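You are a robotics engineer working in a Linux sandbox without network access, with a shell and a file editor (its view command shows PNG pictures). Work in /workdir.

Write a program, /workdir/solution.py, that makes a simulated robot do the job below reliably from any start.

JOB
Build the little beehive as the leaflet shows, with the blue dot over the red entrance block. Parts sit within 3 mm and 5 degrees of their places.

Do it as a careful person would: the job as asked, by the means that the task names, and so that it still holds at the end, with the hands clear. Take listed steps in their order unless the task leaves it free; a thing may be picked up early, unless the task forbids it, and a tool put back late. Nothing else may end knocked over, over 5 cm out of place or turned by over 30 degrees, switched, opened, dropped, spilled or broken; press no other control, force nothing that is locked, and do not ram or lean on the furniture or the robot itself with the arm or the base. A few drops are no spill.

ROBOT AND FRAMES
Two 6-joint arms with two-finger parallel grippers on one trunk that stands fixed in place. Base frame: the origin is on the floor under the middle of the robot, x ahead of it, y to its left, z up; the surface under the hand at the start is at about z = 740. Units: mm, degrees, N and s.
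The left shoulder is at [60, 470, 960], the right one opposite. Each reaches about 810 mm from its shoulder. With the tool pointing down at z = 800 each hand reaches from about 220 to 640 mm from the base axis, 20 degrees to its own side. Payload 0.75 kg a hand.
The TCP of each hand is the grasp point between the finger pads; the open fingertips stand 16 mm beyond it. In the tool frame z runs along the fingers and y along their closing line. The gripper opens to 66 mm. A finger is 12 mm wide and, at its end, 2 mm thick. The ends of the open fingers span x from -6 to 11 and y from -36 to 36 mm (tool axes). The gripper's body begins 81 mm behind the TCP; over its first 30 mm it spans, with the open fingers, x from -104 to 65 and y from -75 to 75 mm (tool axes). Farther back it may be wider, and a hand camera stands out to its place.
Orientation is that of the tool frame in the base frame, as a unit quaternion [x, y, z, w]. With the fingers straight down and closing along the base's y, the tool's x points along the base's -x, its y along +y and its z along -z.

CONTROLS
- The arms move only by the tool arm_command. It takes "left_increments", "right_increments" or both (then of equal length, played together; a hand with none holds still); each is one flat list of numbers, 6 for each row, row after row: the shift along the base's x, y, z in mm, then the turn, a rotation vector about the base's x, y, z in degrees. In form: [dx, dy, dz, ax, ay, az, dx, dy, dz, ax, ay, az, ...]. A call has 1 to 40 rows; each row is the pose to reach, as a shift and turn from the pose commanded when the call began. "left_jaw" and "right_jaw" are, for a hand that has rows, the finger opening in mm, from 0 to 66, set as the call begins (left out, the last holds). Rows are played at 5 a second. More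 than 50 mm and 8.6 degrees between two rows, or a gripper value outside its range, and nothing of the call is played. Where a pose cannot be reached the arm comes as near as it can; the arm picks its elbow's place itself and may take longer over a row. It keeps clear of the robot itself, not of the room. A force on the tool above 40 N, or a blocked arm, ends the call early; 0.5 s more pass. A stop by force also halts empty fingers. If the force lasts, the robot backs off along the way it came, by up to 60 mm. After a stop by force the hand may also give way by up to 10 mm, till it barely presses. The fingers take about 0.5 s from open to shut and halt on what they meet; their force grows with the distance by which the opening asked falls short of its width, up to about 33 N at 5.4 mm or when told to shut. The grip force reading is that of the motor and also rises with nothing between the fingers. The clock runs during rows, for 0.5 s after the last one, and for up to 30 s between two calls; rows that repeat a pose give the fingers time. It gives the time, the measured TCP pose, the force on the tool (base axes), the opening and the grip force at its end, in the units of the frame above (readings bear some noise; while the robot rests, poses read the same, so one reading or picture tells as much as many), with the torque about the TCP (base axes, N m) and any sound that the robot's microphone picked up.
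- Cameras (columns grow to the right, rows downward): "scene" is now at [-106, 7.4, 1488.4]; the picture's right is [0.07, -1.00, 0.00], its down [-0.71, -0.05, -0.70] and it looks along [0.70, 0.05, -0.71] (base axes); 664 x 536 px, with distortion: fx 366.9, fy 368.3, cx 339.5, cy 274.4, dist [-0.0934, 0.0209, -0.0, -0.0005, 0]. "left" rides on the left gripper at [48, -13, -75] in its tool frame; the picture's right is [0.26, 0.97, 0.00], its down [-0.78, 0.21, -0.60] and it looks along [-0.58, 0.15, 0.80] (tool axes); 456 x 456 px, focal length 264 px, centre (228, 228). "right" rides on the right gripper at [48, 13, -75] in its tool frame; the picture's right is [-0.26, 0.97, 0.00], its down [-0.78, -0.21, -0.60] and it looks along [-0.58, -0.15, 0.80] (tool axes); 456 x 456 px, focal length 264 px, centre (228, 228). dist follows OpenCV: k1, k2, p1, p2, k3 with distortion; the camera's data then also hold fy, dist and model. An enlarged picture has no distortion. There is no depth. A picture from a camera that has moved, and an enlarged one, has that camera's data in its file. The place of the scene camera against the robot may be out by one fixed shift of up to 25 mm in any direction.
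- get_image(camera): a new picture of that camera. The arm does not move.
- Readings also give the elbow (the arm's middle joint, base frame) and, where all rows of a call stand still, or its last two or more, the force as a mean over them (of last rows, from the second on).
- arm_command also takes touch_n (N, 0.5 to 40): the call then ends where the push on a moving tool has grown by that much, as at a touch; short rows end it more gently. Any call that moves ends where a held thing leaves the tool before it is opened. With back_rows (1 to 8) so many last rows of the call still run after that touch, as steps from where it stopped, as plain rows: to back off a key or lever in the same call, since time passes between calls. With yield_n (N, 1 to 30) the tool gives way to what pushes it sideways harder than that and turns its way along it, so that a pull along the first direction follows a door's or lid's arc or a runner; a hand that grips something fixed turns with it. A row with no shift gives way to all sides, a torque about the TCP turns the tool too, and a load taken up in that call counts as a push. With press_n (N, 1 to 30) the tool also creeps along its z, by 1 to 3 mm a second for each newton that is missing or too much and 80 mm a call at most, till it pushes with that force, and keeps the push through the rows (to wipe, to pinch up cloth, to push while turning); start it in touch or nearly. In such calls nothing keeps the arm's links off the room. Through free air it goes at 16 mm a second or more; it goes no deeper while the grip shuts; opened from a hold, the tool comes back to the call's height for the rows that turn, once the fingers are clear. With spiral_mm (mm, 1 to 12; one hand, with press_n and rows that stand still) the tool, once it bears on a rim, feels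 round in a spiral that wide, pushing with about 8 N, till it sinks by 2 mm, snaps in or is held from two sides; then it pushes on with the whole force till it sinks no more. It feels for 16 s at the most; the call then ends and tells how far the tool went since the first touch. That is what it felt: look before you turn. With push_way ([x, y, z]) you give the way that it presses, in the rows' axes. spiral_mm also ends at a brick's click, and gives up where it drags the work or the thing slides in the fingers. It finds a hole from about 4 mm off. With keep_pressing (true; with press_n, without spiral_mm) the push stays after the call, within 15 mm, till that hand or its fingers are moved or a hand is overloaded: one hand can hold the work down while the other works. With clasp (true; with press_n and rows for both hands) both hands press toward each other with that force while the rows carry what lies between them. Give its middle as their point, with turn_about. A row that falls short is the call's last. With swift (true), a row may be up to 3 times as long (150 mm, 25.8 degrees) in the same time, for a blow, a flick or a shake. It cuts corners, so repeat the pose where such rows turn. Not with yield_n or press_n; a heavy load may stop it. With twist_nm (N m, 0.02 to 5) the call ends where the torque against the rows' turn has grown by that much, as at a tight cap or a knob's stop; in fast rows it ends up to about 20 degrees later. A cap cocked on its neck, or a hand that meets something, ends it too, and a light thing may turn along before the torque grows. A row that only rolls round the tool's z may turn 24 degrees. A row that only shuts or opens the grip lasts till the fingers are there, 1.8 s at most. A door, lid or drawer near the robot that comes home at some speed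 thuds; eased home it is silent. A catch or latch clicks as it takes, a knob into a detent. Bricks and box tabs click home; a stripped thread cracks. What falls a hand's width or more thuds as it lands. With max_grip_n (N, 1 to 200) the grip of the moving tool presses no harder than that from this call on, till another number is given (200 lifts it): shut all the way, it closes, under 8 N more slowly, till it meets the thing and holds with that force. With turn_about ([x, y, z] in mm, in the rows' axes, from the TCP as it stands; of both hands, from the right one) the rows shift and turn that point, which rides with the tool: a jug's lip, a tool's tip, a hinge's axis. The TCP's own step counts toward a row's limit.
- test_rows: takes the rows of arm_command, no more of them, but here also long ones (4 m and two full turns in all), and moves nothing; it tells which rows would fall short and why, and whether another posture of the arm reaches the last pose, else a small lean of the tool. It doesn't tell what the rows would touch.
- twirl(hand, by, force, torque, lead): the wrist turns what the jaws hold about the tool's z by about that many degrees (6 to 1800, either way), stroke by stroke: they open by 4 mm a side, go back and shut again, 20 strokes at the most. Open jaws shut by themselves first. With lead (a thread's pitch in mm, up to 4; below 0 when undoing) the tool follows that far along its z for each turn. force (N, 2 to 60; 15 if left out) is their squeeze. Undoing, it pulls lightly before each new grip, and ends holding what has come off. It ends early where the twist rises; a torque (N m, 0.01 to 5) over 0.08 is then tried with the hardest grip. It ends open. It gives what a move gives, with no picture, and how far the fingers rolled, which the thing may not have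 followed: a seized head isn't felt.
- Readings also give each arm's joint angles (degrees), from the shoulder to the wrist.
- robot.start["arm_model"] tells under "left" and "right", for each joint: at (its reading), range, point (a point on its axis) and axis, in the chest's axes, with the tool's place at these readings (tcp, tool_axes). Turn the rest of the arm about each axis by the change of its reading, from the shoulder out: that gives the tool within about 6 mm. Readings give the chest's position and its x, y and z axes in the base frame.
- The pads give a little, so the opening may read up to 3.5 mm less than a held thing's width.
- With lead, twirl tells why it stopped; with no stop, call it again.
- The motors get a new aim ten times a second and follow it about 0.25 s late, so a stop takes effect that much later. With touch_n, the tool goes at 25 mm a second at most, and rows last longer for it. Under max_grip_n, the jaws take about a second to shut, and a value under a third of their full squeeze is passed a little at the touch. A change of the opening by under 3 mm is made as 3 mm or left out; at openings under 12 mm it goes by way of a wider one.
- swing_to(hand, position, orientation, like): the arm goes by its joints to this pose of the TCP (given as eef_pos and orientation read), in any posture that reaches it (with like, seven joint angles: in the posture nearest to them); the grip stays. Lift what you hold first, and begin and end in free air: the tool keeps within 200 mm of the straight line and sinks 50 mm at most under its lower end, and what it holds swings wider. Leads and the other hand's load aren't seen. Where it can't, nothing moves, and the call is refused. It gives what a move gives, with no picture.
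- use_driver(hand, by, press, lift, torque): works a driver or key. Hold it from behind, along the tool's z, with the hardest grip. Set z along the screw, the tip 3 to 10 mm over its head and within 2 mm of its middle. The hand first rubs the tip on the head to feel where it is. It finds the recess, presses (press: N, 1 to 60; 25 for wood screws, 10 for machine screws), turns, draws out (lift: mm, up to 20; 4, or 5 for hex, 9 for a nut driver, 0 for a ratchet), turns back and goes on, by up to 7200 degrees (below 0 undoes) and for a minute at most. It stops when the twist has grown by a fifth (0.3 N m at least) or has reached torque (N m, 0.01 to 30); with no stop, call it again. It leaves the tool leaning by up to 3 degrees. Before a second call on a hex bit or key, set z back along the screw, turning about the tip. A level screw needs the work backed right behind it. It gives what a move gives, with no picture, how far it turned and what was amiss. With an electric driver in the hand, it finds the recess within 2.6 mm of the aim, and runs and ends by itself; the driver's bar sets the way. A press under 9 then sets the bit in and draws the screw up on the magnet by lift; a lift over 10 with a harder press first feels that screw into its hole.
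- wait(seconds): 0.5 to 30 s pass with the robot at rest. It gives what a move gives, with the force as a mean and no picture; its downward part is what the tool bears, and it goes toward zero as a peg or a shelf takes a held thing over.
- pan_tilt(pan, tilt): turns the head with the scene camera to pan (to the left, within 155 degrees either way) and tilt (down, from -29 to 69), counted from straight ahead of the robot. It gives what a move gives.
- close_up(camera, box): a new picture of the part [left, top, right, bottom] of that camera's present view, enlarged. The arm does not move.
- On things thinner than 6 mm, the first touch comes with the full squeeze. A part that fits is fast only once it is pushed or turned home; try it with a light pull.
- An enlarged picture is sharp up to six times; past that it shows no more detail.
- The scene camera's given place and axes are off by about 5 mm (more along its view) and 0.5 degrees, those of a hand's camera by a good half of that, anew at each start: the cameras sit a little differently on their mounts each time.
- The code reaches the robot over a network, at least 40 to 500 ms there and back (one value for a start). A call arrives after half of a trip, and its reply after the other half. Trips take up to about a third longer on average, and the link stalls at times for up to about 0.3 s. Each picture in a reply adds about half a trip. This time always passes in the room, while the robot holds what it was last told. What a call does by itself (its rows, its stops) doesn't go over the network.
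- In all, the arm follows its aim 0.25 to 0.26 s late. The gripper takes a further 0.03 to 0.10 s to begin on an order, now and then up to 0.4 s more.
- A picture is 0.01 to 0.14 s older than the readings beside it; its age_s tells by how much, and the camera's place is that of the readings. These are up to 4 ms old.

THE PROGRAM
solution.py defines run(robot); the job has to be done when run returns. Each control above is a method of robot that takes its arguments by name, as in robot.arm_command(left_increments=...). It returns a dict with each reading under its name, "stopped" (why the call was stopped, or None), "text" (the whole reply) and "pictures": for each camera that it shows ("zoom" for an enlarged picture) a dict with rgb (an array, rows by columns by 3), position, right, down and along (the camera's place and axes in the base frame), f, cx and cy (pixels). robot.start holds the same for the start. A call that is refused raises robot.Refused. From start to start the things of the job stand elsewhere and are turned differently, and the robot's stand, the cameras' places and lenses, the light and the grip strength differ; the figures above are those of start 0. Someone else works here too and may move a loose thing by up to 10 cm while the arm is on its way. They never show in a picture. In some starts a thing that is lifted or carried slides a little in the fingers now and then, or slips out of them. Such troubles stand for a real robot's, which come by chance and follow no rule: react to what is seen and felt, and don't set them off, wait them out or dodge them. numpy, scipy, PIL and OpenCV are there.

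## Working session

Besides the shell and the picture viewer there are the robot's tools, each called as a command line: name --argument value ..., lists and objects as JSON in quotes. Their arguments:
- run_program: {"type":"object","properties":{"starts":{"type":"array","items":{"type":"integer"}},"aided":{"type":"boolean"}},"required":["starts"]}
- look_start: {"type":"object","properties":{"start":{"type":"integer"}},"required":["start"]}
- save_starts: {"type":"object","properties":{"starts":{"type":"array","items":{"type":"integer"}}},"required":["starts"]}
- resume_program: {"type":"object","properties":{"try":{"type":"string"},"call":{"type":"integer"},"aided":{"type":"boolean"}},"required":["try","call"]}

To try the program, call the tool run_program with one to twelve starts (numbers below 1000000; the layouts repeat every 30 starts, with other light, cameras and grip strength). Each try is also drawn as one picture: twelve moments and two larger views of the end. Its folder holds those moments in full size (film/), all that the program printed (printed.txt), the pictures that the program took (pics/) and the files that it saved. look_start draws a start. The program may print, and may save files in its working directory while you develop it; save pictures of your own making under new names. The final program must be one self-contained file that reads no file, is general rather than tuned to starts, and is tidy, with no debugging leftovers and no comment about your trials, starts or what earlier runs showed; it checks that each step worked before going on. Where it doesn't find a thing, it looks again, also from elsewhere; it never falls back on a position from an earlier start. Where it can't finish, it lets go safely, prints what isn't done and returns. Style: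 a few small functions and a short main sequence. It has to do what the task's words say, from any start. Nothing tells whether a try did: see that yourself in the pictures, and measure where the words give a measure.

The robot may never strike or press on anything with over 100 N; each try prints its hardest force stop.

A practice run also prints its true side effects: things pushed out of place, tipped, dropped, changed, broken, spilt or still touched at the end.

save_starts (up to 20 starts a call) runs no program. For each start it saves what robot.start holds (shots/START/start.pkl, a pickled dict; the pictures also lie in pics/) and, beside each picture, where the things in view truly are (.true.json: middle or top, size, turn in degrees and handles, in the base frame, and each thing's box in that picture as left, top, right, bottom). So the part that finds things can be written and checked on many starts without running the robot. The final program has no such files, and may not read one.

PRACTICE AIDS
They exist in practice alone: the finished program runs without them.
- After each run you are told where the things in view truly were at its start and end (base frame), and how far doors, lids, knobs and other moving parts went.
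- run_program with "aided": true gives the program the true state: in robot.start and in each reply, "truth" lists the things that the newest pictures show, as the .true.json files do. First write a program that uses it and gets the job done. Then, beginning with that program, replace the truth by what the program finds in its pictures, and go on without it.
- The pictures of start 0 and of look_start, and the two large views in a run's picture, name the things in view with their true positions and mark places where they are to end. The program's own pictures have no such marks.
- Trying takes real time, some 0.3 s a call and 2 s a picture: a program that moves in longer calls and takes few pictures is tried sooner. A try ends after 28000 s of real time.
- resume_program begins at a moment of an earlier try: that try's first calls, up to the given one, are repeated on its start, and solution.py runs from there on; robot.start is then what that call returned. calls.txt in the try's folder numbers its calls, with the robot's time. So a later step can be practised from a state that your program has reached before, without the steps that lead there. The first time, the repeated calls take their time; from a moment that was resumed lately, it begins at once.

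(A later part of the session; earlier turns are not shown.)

```bash
cd /workdir && cat src/f_find.py src/g_plan.py
```

```text
# ---------------------------------------------------------------- finding things anywhere on the table

CELL = 6
AREA = np.stack(np.meshgrid(np.arange(140, 900, CELL), np.arange(-680, 740, CELL), indexing='ij'), -1)
NOWHERE = move(z=-5000)
LOOKS_LIKE = np.eye(len(COLOURS), dtype=np.float32)
LOOKS_LIKE[[WOOD, WHITE, GREY, GREY, COMB, COMB, COMB], [WHITE, GREY, ROBOT, WHITE, ROBOT, TABLE, WOOD]] = 0.8, *[0.5] * 6


def area_pixels(view, height):
    return view.project(np.dstack([AREA, np.full(AREA.shape[:2], TABLE_Z + height)]))[0]


def colour_labels(view):
    """For each pixel the material nearest to its colour, judged against the colour of the table."""
    def nearest(colours, table):
        costs = [(colours - c).var(-1) + 0.03 * (colours - c).mean(-1) ** 2 for c in COLOURS - COLOURS[TABLE] + table]
        return np.argmin(costs, axis=0).astype(np.uint8)

    colours, pixels = np.log(view.smooth), area_pixels(view, 0)[15:-30, 30:-20]
    samples, table = lookup(colours, pixels)[view.shows(pixels)], COLOURS[TABLE]
    for _ in range(4):
        table = np.median(np.vstack([samples[nearest(samples, table) == TABLE], table]), axis=0)
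    return nearest(colours, table)


def table_top(view, labels):
    """Which cells of the area lie within the outline of the table."""
    pixels = area_pixels(view, 0)
    bare = np.uint8((lookup(np.float32(labels == TABLE), pixels) > 0.5) & view.shows(pixels))
    _, patches, stats, _ = cv2.connectedComponentsWithStats(cv2.morphologyEx(bare, cv2.MORPH_OPEN, np.ones((5, 5))))
    cells = cv2.findNonZero(np.uint8((patches > 0) & (stats[patches, cv2.CC_STAT_AREA] > 300)))
    return np.zeros_like(bare) if cells is None else cv2.fillConvexPoly(np.zeros_like(bare), cv2.convexHull(cells), 1)


def likely_spots(world, view, labels, body, count=5):
    """Places where a patch of the body's colour and size shows that no other body accounts for."""
    likeness = LOOKS_LIKE[[b.shape.materials[0] for b in world.riders(body)]].max(0)
    pixels = area_pixels(view, body.shape.middle[2])
    mask = lookup(likeness[labels], pixels) * view.shows(pixels) * table_top(view, labels)
    mask[mask > 0] *= cast(world.others(), view.camera.pose[:3, 3], view.rays(pixels[mask > 0]))[2] == TABLE
    size = body.shape.radius / CELL
    heat = cv2.GaussianBlur(mask, (0, 0), 0.4 * size) - 0.7 * cv2.GaussianBlur(mask, (0, 0), 0.8 * size)
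    least = max(0.02, 0.3 * heat.max())
    for _ in range(count):
        if heat.max() > least:
            spot = AREA[np.unravel_index(heat.argmax(), heat.shape)]
            heat[norm(AREA - spot, axis=2) < 0.8 * body.shape.radius] = 0
            yield spot


def rating(edges, labels, offsets=np.zeros((1, 1, 2)), stride=1):
    """How well the picture shows these edges and the colours beside them, at each pixel offset."""
    count = sum(map(len, edges))
    every, scores = slice(None, None, 1 + count * offsets.size // 300000), [np.zeros((1, *offsets.shape[:2]))]
    for e in edges:
        scores.append(agreement(e, every, offsets, stride))
        for side, material in zip((-4, 4), e.beside):
            where = (e.pixels() + side * e.across)[every, None, None] + offsets + 0.5
            u, v = np.moveaxis(np.clip(where, 0, e.view.size - 1).astype(int), -1, 0)
            scores[-1] += 0.25 * LOOKS_LIKE[material[every, None, None], labels[v, u]]
    return np.vstack(scores).mean(0) * count / (count + 25)


def slide(world, view, labels, body, T, half=14):
    """Slide the body over the table from pose T to where it agrees best with the view."""
    world.put(body, T)
    (pixel,), (depth,) = view.project([body.middle])
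    stride = np.clip(np.round(0.6 * body.shape.radius * view.f / depth / half), 1, 9)
    grid = stride * np.stack(np.meshgrid(*[np.arange(-half, half + 1)] * 2), -1)
    scores = rating(edges_of(world, [view], world.riders(body)), labels, grid, stride)
    ray, eye = view.rays(pixel + grid.reshape(-1, 2)[[scores.argmax()]])[0], view.camera.pose[:3, 3]
    return scores.max(), move(*eye + ray * (body.middle - eye)[2] / min(ray[2], -0.1) - body.middle) @ T


def best_fit(world, views, body, guesses, spread, labels=None):
    """Fit the body from each guess and keep the best. Gives its support."""
    start = world.state()
    results = [(0, 0, start)]
    for T in guesses:
        world.restore(start)
        world.put(body, T, body.parent)
        world.loosen(body, spread)
        borne = fit(world, views, world.riders(body))
        looks = 0 if labels is None else rating(edges_of(world, views, world.riders(body)), labels).item()
        results.append((borne + 2 * looks, borne, world.state()))
    _, borne, state = max(results, key=lambda result: result[0])
    world.restore(state)
    return borne


def locate(world, view, body, stances):
    """Search the whole view for the body, resting on the table in one of these stances. Gives its support."""
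    world.put(body, NOWHERE)
    labels = colour_labels(view)
    guesses = [move(*spot, TABLE_Z) @ stance for spot in likely_spots(world, view, labels, body) for stance in stances]
    for kept in (16, 6):
        slid = sorted((slide(world, view, labels, body, T) for T in guesses), key=lambda guess: -guess[0])
        guesses = [T for _, T in slid[:kept]]
    return best_fit(world, [view], body, guesses, (8, 8, 0.1, 0, 0, 5), labels)


# ---------------------------------------------------------------- planning

Hold = namedtuple('Hold', 'point heading width tilt cost')
HOLDS = {
    'block': [Hold((0, 0, 12), 0, 15, 50, 0), Hold((0, 0, 11.5), 90, 60, 50, 2)],
    'box': [Hold((4, y, 95), 0, 7.2, 30, 0) for y in (-61.4, 61.4)],
    'screen': [Hold((0, y, 112), 90, 5, 70, abs(y) / 30) for y in (0, -45, 45)],
    'feeder': [Hold((0, 0, 104), 0, 4, 20, 0), *[Hold((0, y, z), 90, 36, 80, 1) for y in (-34, 34) for z in (80, 100)]],
    'frame': [Hold((0, 0, 97), 90, 8, 50, 0), *[Hold((0, y, 83), 90, 20, 70, 1) for y in (-47, 47)]],
    'board': [Hold((0, 0, 19), heading, 24, 50, 0) for heading in range(0, 180, 15)],
    'roof': [Hold((0, 0, 67), 0, 18, 40, 0)],
}
PAD = move(3.5, 0, 10)
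BACK = move(z=-50)
PLAYS = {18: 0, 12: 0.1, 8: 0.4, 6: 0.8, 4: 1.6, 2: 2.8}
LEAST_PLAY = 6
HAND_GAP = 20
Grasp = namedtuple('Grasp', 'local width cost')
Visit = namedtuple('Visit', 'cost reach grasp jaw place')
Plan = namedtuple('Plan', 'cost take meeting leave')


def grasps(part):
    """Tool poses on a part, in its frame. Leaning a little, with the camera on top, shows the most."""
    for hold, turn in product(HOLDS[part.name], (0, 180)):
        for tilt in range(-hold.tilt, hold.tilt + 1, 10):
            T = tool(hold.point, hold.heading + turn, tilt) @ inv(PAD)
            if room(fingers_at(T, hold.width + 6) + [(SHAPES['palm'], T)], [(part.shape, np.eye(4))], 2) > 0.8:
                yield Grasp(T, hold.width, hold.cost + ((tilt - 10) / 40) ** 2)


def lift_for(world, part, T):
    """How far a part has to rise from pose T to be clear of all that stands close by."""
    near = [other for other in world.others(part) if other[0].materials[0] != ROBOT and other[0] is not SHAPES['leaflet']
            and room([(part.shape, T)], [other], 15) < 15]
    top = max([apply(U, shape.corners)[:, 2].max() for shape, U in near], default=TABLE_Z)
    return move(z=top - TABLE_Z - headroom([(part.shape, T)]) + 22)


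def stations(T, grasp, lift):
    return [T @ grasp.local, T @ grasp.local @ BACK, lift @ T @ grasp.local]


def finger_play(reach, poses, width, obstacles):
    """By how much the fingers can open beyond the width at these tool poses; None where the arm has no room."""
    def free(solids, margin):
        return min(headroom(solids), room(solids, obstacles, margin)) >= margin

    poses = [*poses, between(poses[0], poses[1], 0.4)]
    if all(free(reach.limbs(reach.angles(T)) + fingers_at(T, width + LEAST_PLAY)[2:], 8) for T in poses):
        return next((play for play in PLAYS if width + play <= WIDE
                     and all(free(fingers_at(T, width + play), 0.5 + play / 12) for T in poses)), None)


def visits(rig, part, places, choices):
    """Those choices of (reach, grasp) with which the part can be taken from or left at one of the places."""
    obstacles, found = rig.around(part), []
    for T in places:
        lift = lift_for(rig.world, part, T)
        for reach, grasp in choices:
            poses = stations(T, grasp, lift)
            cost = reach.strain(*poses) + grasp.cost / 2
            play = cost < np.inf and finger_play(reach, poses, grasp.width, obstacles)
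            if play:
                found.append(Visit(cost + PLAYS[play], reach, grasp, max(grasp.width + max(play, LEAST_PLAY), 12), T))
    return sorted(found, key=lambda visit: visit.cost)


def direct_plans(takes, leaves):
    return [Plan(a.cost + b.cost, a, None, b) for a, b in product(takes, leaves)
            if a.reach is b.reach and a.grasp is b.grasp]


def hands_clear(a, b):
    """Whether two hands have room beside each other in these visits to one part."""
    fingers = [fingers_at(v.grasp.local, v.grasp.width + max(PLAYS)) for v in (a, b)]
    palms = [[(SHAPES['palm'], v.grasp.local)] for v in (a, b)]
    return (room(palms[0], palms[1] + fingers[1], HAND_GAP) >= HAND_GAP
            and room(palms[1], fingers[0], HAND_GAP) >= HAND_GAP and room(*fingers, 12) >= 12)


def meeting_plans(rig, part, takes, leaves):
    """Plans in which one hand passes the part to the other in the air."""
    obstacles, plans = rig.around(part), []
    meetings = [(move(x, y, 1050) @ rx(lean) @ rz(yaw) @ move(z=-part.shape.high[2]), abs(lean) / 100 + abs(y) / 700)
                for x, y, yaw, lean in product((290, 370), (-70, 0, 70), range(0, 360, 20), (-20, 0, 20))]
    pairs = [(a, b) for a, b in product(takes, leaves) if a.reach is not b.reach]
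    for a, b in sorted(pairs, key=lambda pair: pair[0].cost + pair[1].cost):
        if len(plans) < 3 and hands_clear(a, b):
            costs = [cost + sum(v.reach.strain(*stations(T, v.grasp, move())[:2]) for v in (a, b)) for T, cost in meetings]
            for k in np.argsort(costs)[:min(12, np.isfinite(costs).sum())]:
                T = meetings[k][0]
                limbs = [v.reach.limbs(v.reach.angles(T @ v.grasp.local)) for v in (a, b)]
                if room(*limbs) >= HAND_GAP and room([(part.shape, T), *limbs[0], *limbs[1]], obstacles) >= 25:
                    plans.append(Plan(a.cost + b.cost + costs[k] + 2, a, T, b))
                    break
    return plans


def free_spots(rig, part):
    """Poses in which the part would stand upright and by itself on the table, in random order."""
    obstacles = rig.around(part)
    for x, y, yaw in RNG.uniform((230, -450, 0), (600, 600, 360), (1500, 3)):
        T = move(x, y, TABLE_Z) @ rz(yaw)
        if rig.on_table(apply(T, part.shape.corners)) and room([(part.shape, T)], obstacles, 18) >= 18:
            yield T


def stopover_plans(rig, part, takes, leaves):
    """Plans that first set the part down on the table, from where it can be taken better."""
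    plans = []
    for T in free_spots(rig, part):
        options = [[(v.reach, v.grasp) for v in some[:10] if v.reach.strain(T @ v.grasp.local) < 3] for some in (takes, leaves)]
        for onward in visits(rig, part, [T], options[1][:3])[:1] if all(options) else ():
            there = direct_plans(takes, visits(rig, part, [T], options[0][:3]))
            plans += [plan._replace(cost=plan.cost + onward.cost + 4) for plan in there[:1]]
        if len(plans) >= 15:
            break
    return plans


def choose_plan(rig, part, places):
    """The best way to bring a part to one of these poses, or else a step nearer to that."""
    reaches, holder = {arm: Reach(arm) for arm in rig.arms}, rig.holder(part)
    choices = list(product(reaches.values(), grasps(part)))
    if holder:
        choices.append((reaches[holder], Grasp(inv(part.local), holder.opening + 1, 0)))
        takes = [Visit(0, *choices[-1], None, part.pose)]
    else:
        takes = visits(rig, part, [part.pose], choices)
    leaves = visits(rig, part, places, choices)
    plans = direct_plans(takes, leaves)
    for more, worth in ((meeting_plans, 4), (stopover_plans, 8)):
        if takes and leaves and all(plan.cost > worth for plan in plans):
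            plans += more(rig, part, takes, leaves)
    if not plans:
        raise Trouble(f'no hand can bring the {part.name} to its place')
    return min(plans, key=lambda plan: plan.cost)


def spaced(reach, corners):
    """Joint angles along a chain of postures, as far apart as the rows of a call may be."""
    fine = np.vstack([np.linspace(a, b, 16) for a, b in zip(corners, corners[1:])])
    poses = [reach.pose(angles) for angles in fine]
    way = np.cumsum([0] + [max(np.divide(gap(A, B), (32, 5.5))) + 1e-6 for A, B in zip(poses, poses[1:])])
    return list(np.transpose([np.interp(eased(way[-1]) * way[-1], way, column) for column in fine.T]))


def detours(reach, start, goal):
    """Chains of postures from start to goal, the plainest first."""
    def raised(angles, height, aside=(0, 0)):
        T = reach.pose(angles)
        inward = height * np.interp(angles[2], (30, 70), (0.5, 0)) * unit((reach.base - T)[:2, 3])
        higher = reach.angles(move(*inward + aside, height) @ T)
        return np.clip(angles + (higher - angles + 180) % 360 - 180, *LIMITS.T)

    yield [start, goal]
    for height in (40, 90, 160):
        up, over = raised(start, height), raised(goal, height)
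        yield from ([start, up, goal], [start, over, goal], [start, up, over, goal])
    for size in np.linspace(5, 40, 150):
        up, over = (raised(end, RNG.uniform(0, 200), RNG.normal(0, size, 2)) for end in (start, goal))
        yield [start, up, np.clip((up + over) / 2 + RNG.normal(0, size, 6), *LIMITS.T), over, goal]


def travel(arm, goal):
    """Go through free air to these joint angles."""
    reach, obstacles = Reach(arm), arm.world.others(arm.links[0])

    def clearance(angles):
        solids = reach.solids(angles)
        return min(room(solids, obstacles, 25), headroom(solids))

    ends = [(angles, clearance(angles) - 3) for angles in (arm.angles, goal)]
    for corners in detours(reach, arm.angles, goal):
        path = spaced(reach, corners)
        if all(clearance(q) >= min(22, *[least + 0.4 * norm(q - end) for end, least in ends]) for q in RNG.permutation(path)):
            return arm.play(path)
    raise Trouble(f'the {arm.name} arm finds no free way')


def viewpoint(rig, arm, points, keep_off=()):
    """Joint angles from which this arm's camera sees the points best, from another side than the scene camera."""
    reach, centre, options = Reach(arm), np.mean(points, axis=0), []
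    obstacles = rig.world.others(arm.links[0]) + list(keep_off)
    scene_way = unit(centre - rig.scene.body.pose[:3, 3])
    for heading, tilt, distance, roll in product(range(0, 360, 20), (30, 45, 60, 75), (250, 330, 420, 520), (-50, 0, 50)):
        T = tool(centre, heading, tilt - 15) @ rz(roll) @ move(z=-distance) @ ry(15) @ move(-48, 0, 75)
        way = unit(centre - apply(T, (48, 0, -75)))
        options.append((reach.strain(T) + distance / 500 - norm(np.cross(way, scene_way))
                        + norm(reach.angles(T) - arm.angles) / 600, T))
    best = (np.inf, arm.rest)
    for cost, T in sorted(options, key=lambda option: option[0]):
        if cost < best[0]:
            solids, eye = reach.solids(reach.angles(T)), apply(T, (48, 0, -75))
            if min(headroom(solids), room(solids, obstacles, 50)) >= 50:
                hidden = cast(obstacles, eye, unit(points - eye))[0] < norm(points - eye, axis=1) - 3
                best = min(best, (cost + 3 * hidden.mean(), reach.angles(T)), key=lambda option: option[0])
    return best[1]
```

```bash
cd /workdir && cat src/h_skill.py src/i_main.py
```

```text
# ---------------------------------------------------------------- looking

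ON_TABLE = np.array([1, 1, 0.05, 0.02, 0.02, 0.5])
IN_SLOT = np.array([1, 1, 0.3, 0.3, 1, 0.5])
IN_HAND = np.array([1, 0.15, 1, 0.5, 1.2, 0.4])
LOOKOUTS = [((400, 360, 1040), 60, 30), ((330, 140, 1030), 10, 40), ((390, 200, 1040), -110, 30),
            ((330, 120, 1020), 180, 20), ((500, 150, 1050), -80, 25), ((540, 400, 1050), -60, 25)]
SEEN, CLEARLY_SEEN = 0.3, 0.56


class Rig:
    """The robot, and the things of the job."""

    def __init__(self, robot):
        self.world = world = World()
        self.arms = [Arm(robot, world, name) for name in ('left', 'right')]
        world.add('trunk', parent=self.arms[0].base)
        for arm in self.arms[::-1]:
            arm.swing_to_rest()
        robot.pan_tilt(pan=5, tilt=52)
        picture = robot.get_image(camera='scene')['pictures']['scene']
        turn = Rotation.from_matrix(np.transpose([picture[k] for k in ('right', 'down', 'along')])).as_rotvec(degrees=True)
        self.scene = Camera(robot, 'scene', world.add('eye', pose(picture['position'], turn), None, (11, 11, 13, 0.5, 0.5, 0.5)))
        self.things = {name: world.add(name, NOWHERE, None, np.zeros(6))
                       for name in ('roof', 'feeder', 'leaflet', 'box', 'rack', 'floor', 'board', 'block')}
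        self.things['screen'] = world.add('screen', move(100, 0, 12) @ ry(2), self.things['rack'], 2 * IN_SLOT)
        self.frames = [world.add('frame', move(x, 0, 12), self.things['rack'], IN_SLOT) for x in range(-100, 61, 40)]
        self.table = None

    def other(self, arm):
        return self.arms[arm is self.arms[0]]

    def holder(self, part):
        return next((arm for arm in self.arms if arm.load is part), None)

    def around(self, part):
        """Shape and pose of everything but the arms and this part."""
        return self.world.others(part, *[arm.links[0] for arm in self.arms])

    def loose(self):
        return [body for body in (*self.things.values(), *self.frames) if body.parent is None]

    def on_table(self, points):
        cells = np.clip((points[:, :2] - AREA[0, 0]) / CELL, 0, np.array(AREA.shape[:2]) - 1).astype(int)
        return self.table[cells[:, 0], cells[:, 1]].all()


def outline_of(*bodies):
    return np.vstack([apply(body.pose, body.shape.points) for body in bodies])


def views_of(points, cameras):
    return [view for view in (camera.view(points) for camera in cameras) if view]


def track(world, views, body, spread, frame=None):
    """Fit a body that should be near its believed place, and farther off if it is not. Gives its support."""
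    start, results = world.state(), []
    for factor, doubt in ((1, 0), (3, 0.02), (8, 0.05)):
        world.restore(start)
        world.loosen(body, factor * spread, frame)
        results.append((fit(world, views, world.riders(body)) - doubt, world.state()))
        if results[-1][0] > CLEARLY_SEEN:
            break
    borne, state = max(results, key=lambda result: result[0])
    world.restore(state if borne > SEEN else start)
    return borne


def go_to_lookout(arm, lookout):
    (x, y, z), heading, tilt = lookout
    travel(arm, Reach(arm).angles(tool((x, y * arm.side, z), heading * arm.side, tilt)))


def retire(arm):
    if np.abs(arm.angles - arm.rest).max() > 5:
        travel(arm, arm.rest)


def open_wide(arm):
    if arm.opening < WIDE - 5:
        arm.grip(WIDE)


def vantages(rig):
    """The scene camera with both arms out of its way, then the cameras of the free hands from place to place."""
    for arm in rig.arms:
        retire(arm)
    yield rig.scene
    for arm in rig.arms:
        for lookout in () if arm.load else LOOKOUTS[3:] + LOOKOUTS[:3]:
            go_to_lookout(arm, lookout)
            open_wide(arm)
            yield arm.camera
        retire(arm)


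def dot_is_wrong(world, view, box):
    """Whether the view shows the blue dot on the box's back, or none on its front."""
    spots, eye = apply(box.pose, [(0, -66, 45), (0, 66, 45)]), view.camera.pose[:3, 3]
    pixels = view.project(spots)[0]
    seen = view.shows(pixels) & (cast(world.others(), eye, unit(spots - eye))[0] > norm(spots - eye, axis=1))
    red, _, blue = lookup(view.smooth, pixels).T
    return (seen & ((blue > 1.4 * red) != (True, False))).any()


def spot(rig, camera, view, body):
    """Look for a body all over one view, and make sure of it in an enlarged one."""
    world, yaws = rig.world, range(-130, -49, 10) if body.name == 'leaflet' else range(0, 360, 12)
    if locate(world, view, body, [rz(yaw) for yaw in yaws]) > 0.15:
        views, turns = views_of(outline_of(*world.riders(body)), [camera]), [0, 180] if body.name == 'floor' else [0]
        if body.name == 'box' and any(dot_is_wrong(world, near, body) for near in views):
            turns = [180]
        if best_fit(world, views, body, [body.pose @ rz(turn) for turn in turns], 6 * ON_TABLE) > SEEN:
            return True
    world.put(body, NOWHERE)
    return False


def find(rig, body):
    if not any(spot(rig, camera, camera.view(), body) for camera in vantages(rig)):
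        raise Trouble(f'the {body.name} is nowhere to be seen')


def calibrate(rig, arm):
    """Learn where the hand camera sits from the fingers, and the arm's errors from the things on the table."""
    world = rig.world
    things = [b for b in (*rig.things.values(), *rig.frames) if b.name != 'leaflet']
    for lookout in LOOKOUTS[:4]:
        go_to_lookout(arm, lookout)
        views = [arm.camera.view()]
        for bodies in (arm.fingers[:2], things):
            start = world.state()
            for _ in range(4):
                if fit(world, views, bodies) > 0.48:
                    break
                world.restore(start)
    retire(arm)


def survey(rig):
    view = rig.scene.view()
    rig.table = cv2.erode(table_top(view, colour_labels(view)), np.ones((9, 9)))
    missing = [body for body in rig.loose() if not spot(rig, rig.scene, view, body)]
    for arm in rig.arms:
        calibrate(rig, arm)
    for body in missing:
        find(rig, body)


def review(rig):
    """Find anew whatever no longer stands where it did."""
    view, gone = rig.scene.view(), []
    for body in rig.loose():
        edges = edges_of(rig.world, [view], rig.world.riders(body))
        if body.pose[2, 3] < 0 or (sum(map(len, edges)) > body.shape.radius / 2 and support(edges) < 0.25):
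            gone.append(body)
    for body in gone:
        find(rig, body)


def watch_load(rig, arm, views, factor):
    """See how the part lies in the fingers."""
    if not arm.holds() or track(rig.world, views, arm.load, factor * IN_HAND, arm.hand.pose @ PAD) < SEEN:
        raise Trouble(f'the {arm.load.name} is not in the {arm.name} hand as it should be')


def watch_part(rig, part, cameras):
    """See where a part is, whether it stands on the table, sits in something or is held."""
    views = views_of(outline_of(part), cameras)
    if rig.holder(part):
        return watch_load(rig, rig.holder(part), views, 1.5)
    stand = next(body for body in rig.loose() if part.rides_on(body))
    if track(rig.world, views, stand, ON_TABLE) < SEEN or (part.parent and track(rig.world, views, part, IN_SLOT) < SEEN):
        raise Trouble(f'the {part.name} is not where it was')


# ---------------------------------------------------------------- handling

FEELERS = np.array([(0, 0), (0, 0), (1, 1), (-1, -1), (0, 0), (1, -1), (-1, 1), (0, 0), (2, 2), (-2, -2), (2, -2), (-2, 2)]) * 0.8


class Seat(namedtuple('Seat', 'on local gates')):
    """A part's place on another body (or on the table), and the heights over it at which the part could catch."""

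    def pose(self, height=0):
        return move(z=height) @ (self.on.pose if self.on else np.eye(4)) @ self.local

    def height(self, part):
        return (inv(self.pose()) @ part.pose)[2, 3]


def make_way(arm, solids):
    if room(Reach(arm).solids(arm.angles), solids, 60) < 60:
        retire(arm)


def swept(visit, part, poses):
    """What the arm and the part take up at these tool poses."""
    return [solid for T in poses for solid in (*visit.reach.limbs(visit.reach.angles(T)), *fingers_at(T, WIDE),
                                               (part.shape, T @ inv(visit.grasp.local)))]


def close_on(rig, arm, part, grasp, jaw):
    """Bring the open hand to the part, steered by the cameras, and take hold of it."""
    cameras, expected = [arm.camera, rig.scene], part.pose
    travel(arm, Reach(arm).angles(part.pose @ grasp.local @ BACK))
    arm.grip(jaw)
    for back in (move(z=-22), move()):
        watch_part(rig, part, cameras)
        if apart(expected, part.pose, 15, 10) > 1:
            raise Trouble(f'the {part.name} has moved')
        arm.settle(part.pose @ grasp.local @ back)
    arm.grip(0)
    if not grasp.width - 4 < arm.opening < grasp.width + 3:
        raise Trouble(f'the {arm.name} hand missed the {part.name}')
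    arm.load, arm.held_width = part, arm.opening
    rig.world.put(part, part.pose, arm.hand)
    rig.world.loosen(part, (0.7, 1, 0.7, 2, 1, 1.5), arm.hand.pose @ PAD)


def let_go(arm, jaw):
    arm.grip(min(jaw, WIDE))
    arm.load = None
    arm.line(arm.hand.pose @ BACK)


def pick(rig, part, visit):
    arm, lift = visit.reach.arm, lift_for(rig.world, part, part.pose)
    make_way(rig.other(arm), swept(visit, part, stations(part.pose, visit.grasp, lift)))
    close_on(rig, arm, part, visit.grasp, visit.jaw)
    arm.settle(lift @ arm.hand.pose, 4)


def hand_over(rig, part, plan):
    giver, taker = plan.take.reach.arm, plan.leave.reach.arm
    make_way(taker, swept(plan.take, part, [plan.meeting @ plan.take.grasp.local]))
    travel(giver, Reach(giver).angles(plan.meeting @ inv(part.local)))
    close_on(rig, taker, part, plan.leave.grasp, min(plan.leave.grasp.width + max(PLAYS), WIDE))
    let_go(giver, giver.opening + 14)


def look_at_seat(rig, arm, seat, factor):
    """See with all three cameras how the held part stands to its seat."""
    lower = apply(seat.pose(max(0, seat.height(arm.load) - 50)), arm.load.shape.points)
    views = views_of(np.vstack([outline_of(arm.load), lower]), [arm.camera, rig.other(arm).camera, rig.scene])
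    if seat.on and track(rig.world, views, rig.things['floor'], 0.5 * ON_TABLE) < SEEN:
        raise Trouble('the hive is not where it was')
    watch_load(rig, arm, views, factor)


def sink(arm, seat, offset):
    """Lower the part in short steps, each of which shows whether it has caught. Tells whether it got home."""
    while True:
        now = seat.height(arm.load)
        gate = max(g for g in (*seat.gates, -np.inf) if g < now + 1.5)
        goal = max(gate - 5 if now < gate + 8 else max(gate + 4, now - 16), -2)
        arm.line(seat.pose(goal) @ move(*offset) @ inv(arm.load.local), 3.5, free=False)
        if goal == -2 or seat.height(arm.load) > goal + 3:
            return seat.height(arm.load) < 2.5


def insert(rig, arm, seat):
    """Lower the part into its seat. Where it catches, raise it a little, look again and feel round."""
    part, height = arm.load, seat.gates[0] + 6
    look_at_seat(rig, arm, seat, 2)
    arm.settle(seat.pose(max(height, seat.height(part))) @ inv(part.local), 2)
    for count, offset in enumerate(FEELERS):
        arm.line(seat.pose(height) @ inv(part.local), 5, free=count == 0)
        if not offset.any():
            look_at_seat(rig, arm, seat, 1)
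        if height > seat.gates[0] + 2:
            arm.settle(seat.pose(height - 1.5) @ move(*offset) @ inv(part.local))
        if sink(arm, seat, offset):
            return
        height = seat.height(part) + 6
    raise Trouble(f'the {part.name} does not go into its place')


def place(rig, part, visit, seat):
    arm, lift = visit.reach.arm, lift_for(rig.world, part, seat.pose())
    watcher, solids = rig.other(arm), swept(visit, part, stations(seat.pose(), visit.grasp, lift))
    points = apply(seat.pose(seat.gates[0] + 7), part.shape.points)
    travel(watcher, viewpoint(rig, watcher, points, [solid for solid in solids if solid[0] is not part.shape]))
    open_wide(watcher)
    travel(arm, Reach(arm).angles(lift @ seat.pose() @ inv(part.local)))
    insert(rig, arm, seat)
    rig.world.put(part, part.pose, seat.on)
    rig.world.loosen(part, (1.5, 1.5, 1.5, 1, 1, 1))
    let_go(arm, visit.jaw)
    watch_part(rig, part, [arm.camera, watcher.camera, rig.scene])


def withdraw(rig, arm):
    """Take the hand out of whatever it was doing, with its load if it still has one."""
    if arm.load and not arm.holds():
        rig.world.put(arm.load, NOWHERE)
        arm.load = None
    if arm.load:
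        arm.line(move(z=max(0, lift_for(rig.world, arm.load, arm.load.pose)[2, 3])) @ arm.hand.pose, 7)
    elif room(fingers_at(arm.hand.pose, arm.opening), rig.world.others(arm.links[0])) < 15:
        let_go(arm, max(arm.opening + LEAST_PLAY, 14))


def recover(rig):
    for arm in sorted(rig.arms, key=lambda arm: arm.load is not None):
        withdraw(rig, arm)
        retire(arm)
    review(rig)


# ---------------------------------------------------------------- the job

def is_seated(part, seats):
    middle = move(*part.shape.middle)
    return any(part.parent is seat.on and apart(seat.pose() @ middle, part.pose @ middle, 2.6, 3.5) < 1 for seat in seats)


def carry(rig, part, seats):
    """Take the part to one of its seats, or to a stopover on the way."""
    places = [seat.pose() for seat in seats]
    plan = choose_plan(rig, part, places)
    if not rig.holder(part):
        pick(rig, part, plan.take)
    if plan.meeting is not None:
        hand_over(rig, part, plan)
    place(rig, part, plan.leave, next((seat for seat, T in zip(seats, places) if T is plan.leave.place),
                                      Seat(None, plan.leave.place, [0])))


def fit_part(rig, part, seat):
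    """Bring one part to its seat and see that it sits there."""
    seats = [seat] if part.name == 'box' else [seat, seat._replace(local=seat.local @ rz(180))]
    prepare = review
    for _ in range(6):
        try:
            prepare(rig)
            carry(rig, part, seats)
            prepare = review
        except Trouble:
            prepare = recover
        if is_seated(part, seats):
            return
    raise Trouble(f'the {part.name} does not sit in its place')


def leaflet_steps(rig):
    things = rig.things
    floor, box = things['floor'], things['box']
    return [(things['block'], Seat(floor, move(0, -57.5, 23.8), [16])),
            (box, Seat(floor, move(z=39.7), [12])),
            (things['screen'], Seat(box, move(50, 0, -16), [110, 84])),
            (things['feeder'], Seat(box, move(74.5, 0, -16), [126, 100])),
            *[(frame, Seat(box, move(32 - 28 * k, 0, 5.2), [26, 8])) for k, frame in enumerate(rig.frames)],
            (things['board'], Seat(box, move(z=105), [5])),
            (things['roof'], Seat(box, move(z=95), [20]))]


def run(robot):
    rig = Rig(robot)
    survey(rig)
    for part, seat in leaflet_steps(rig):
        fit_part(rig, part, seat)
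    for arm in rig.arms:
        retire(arm)
```

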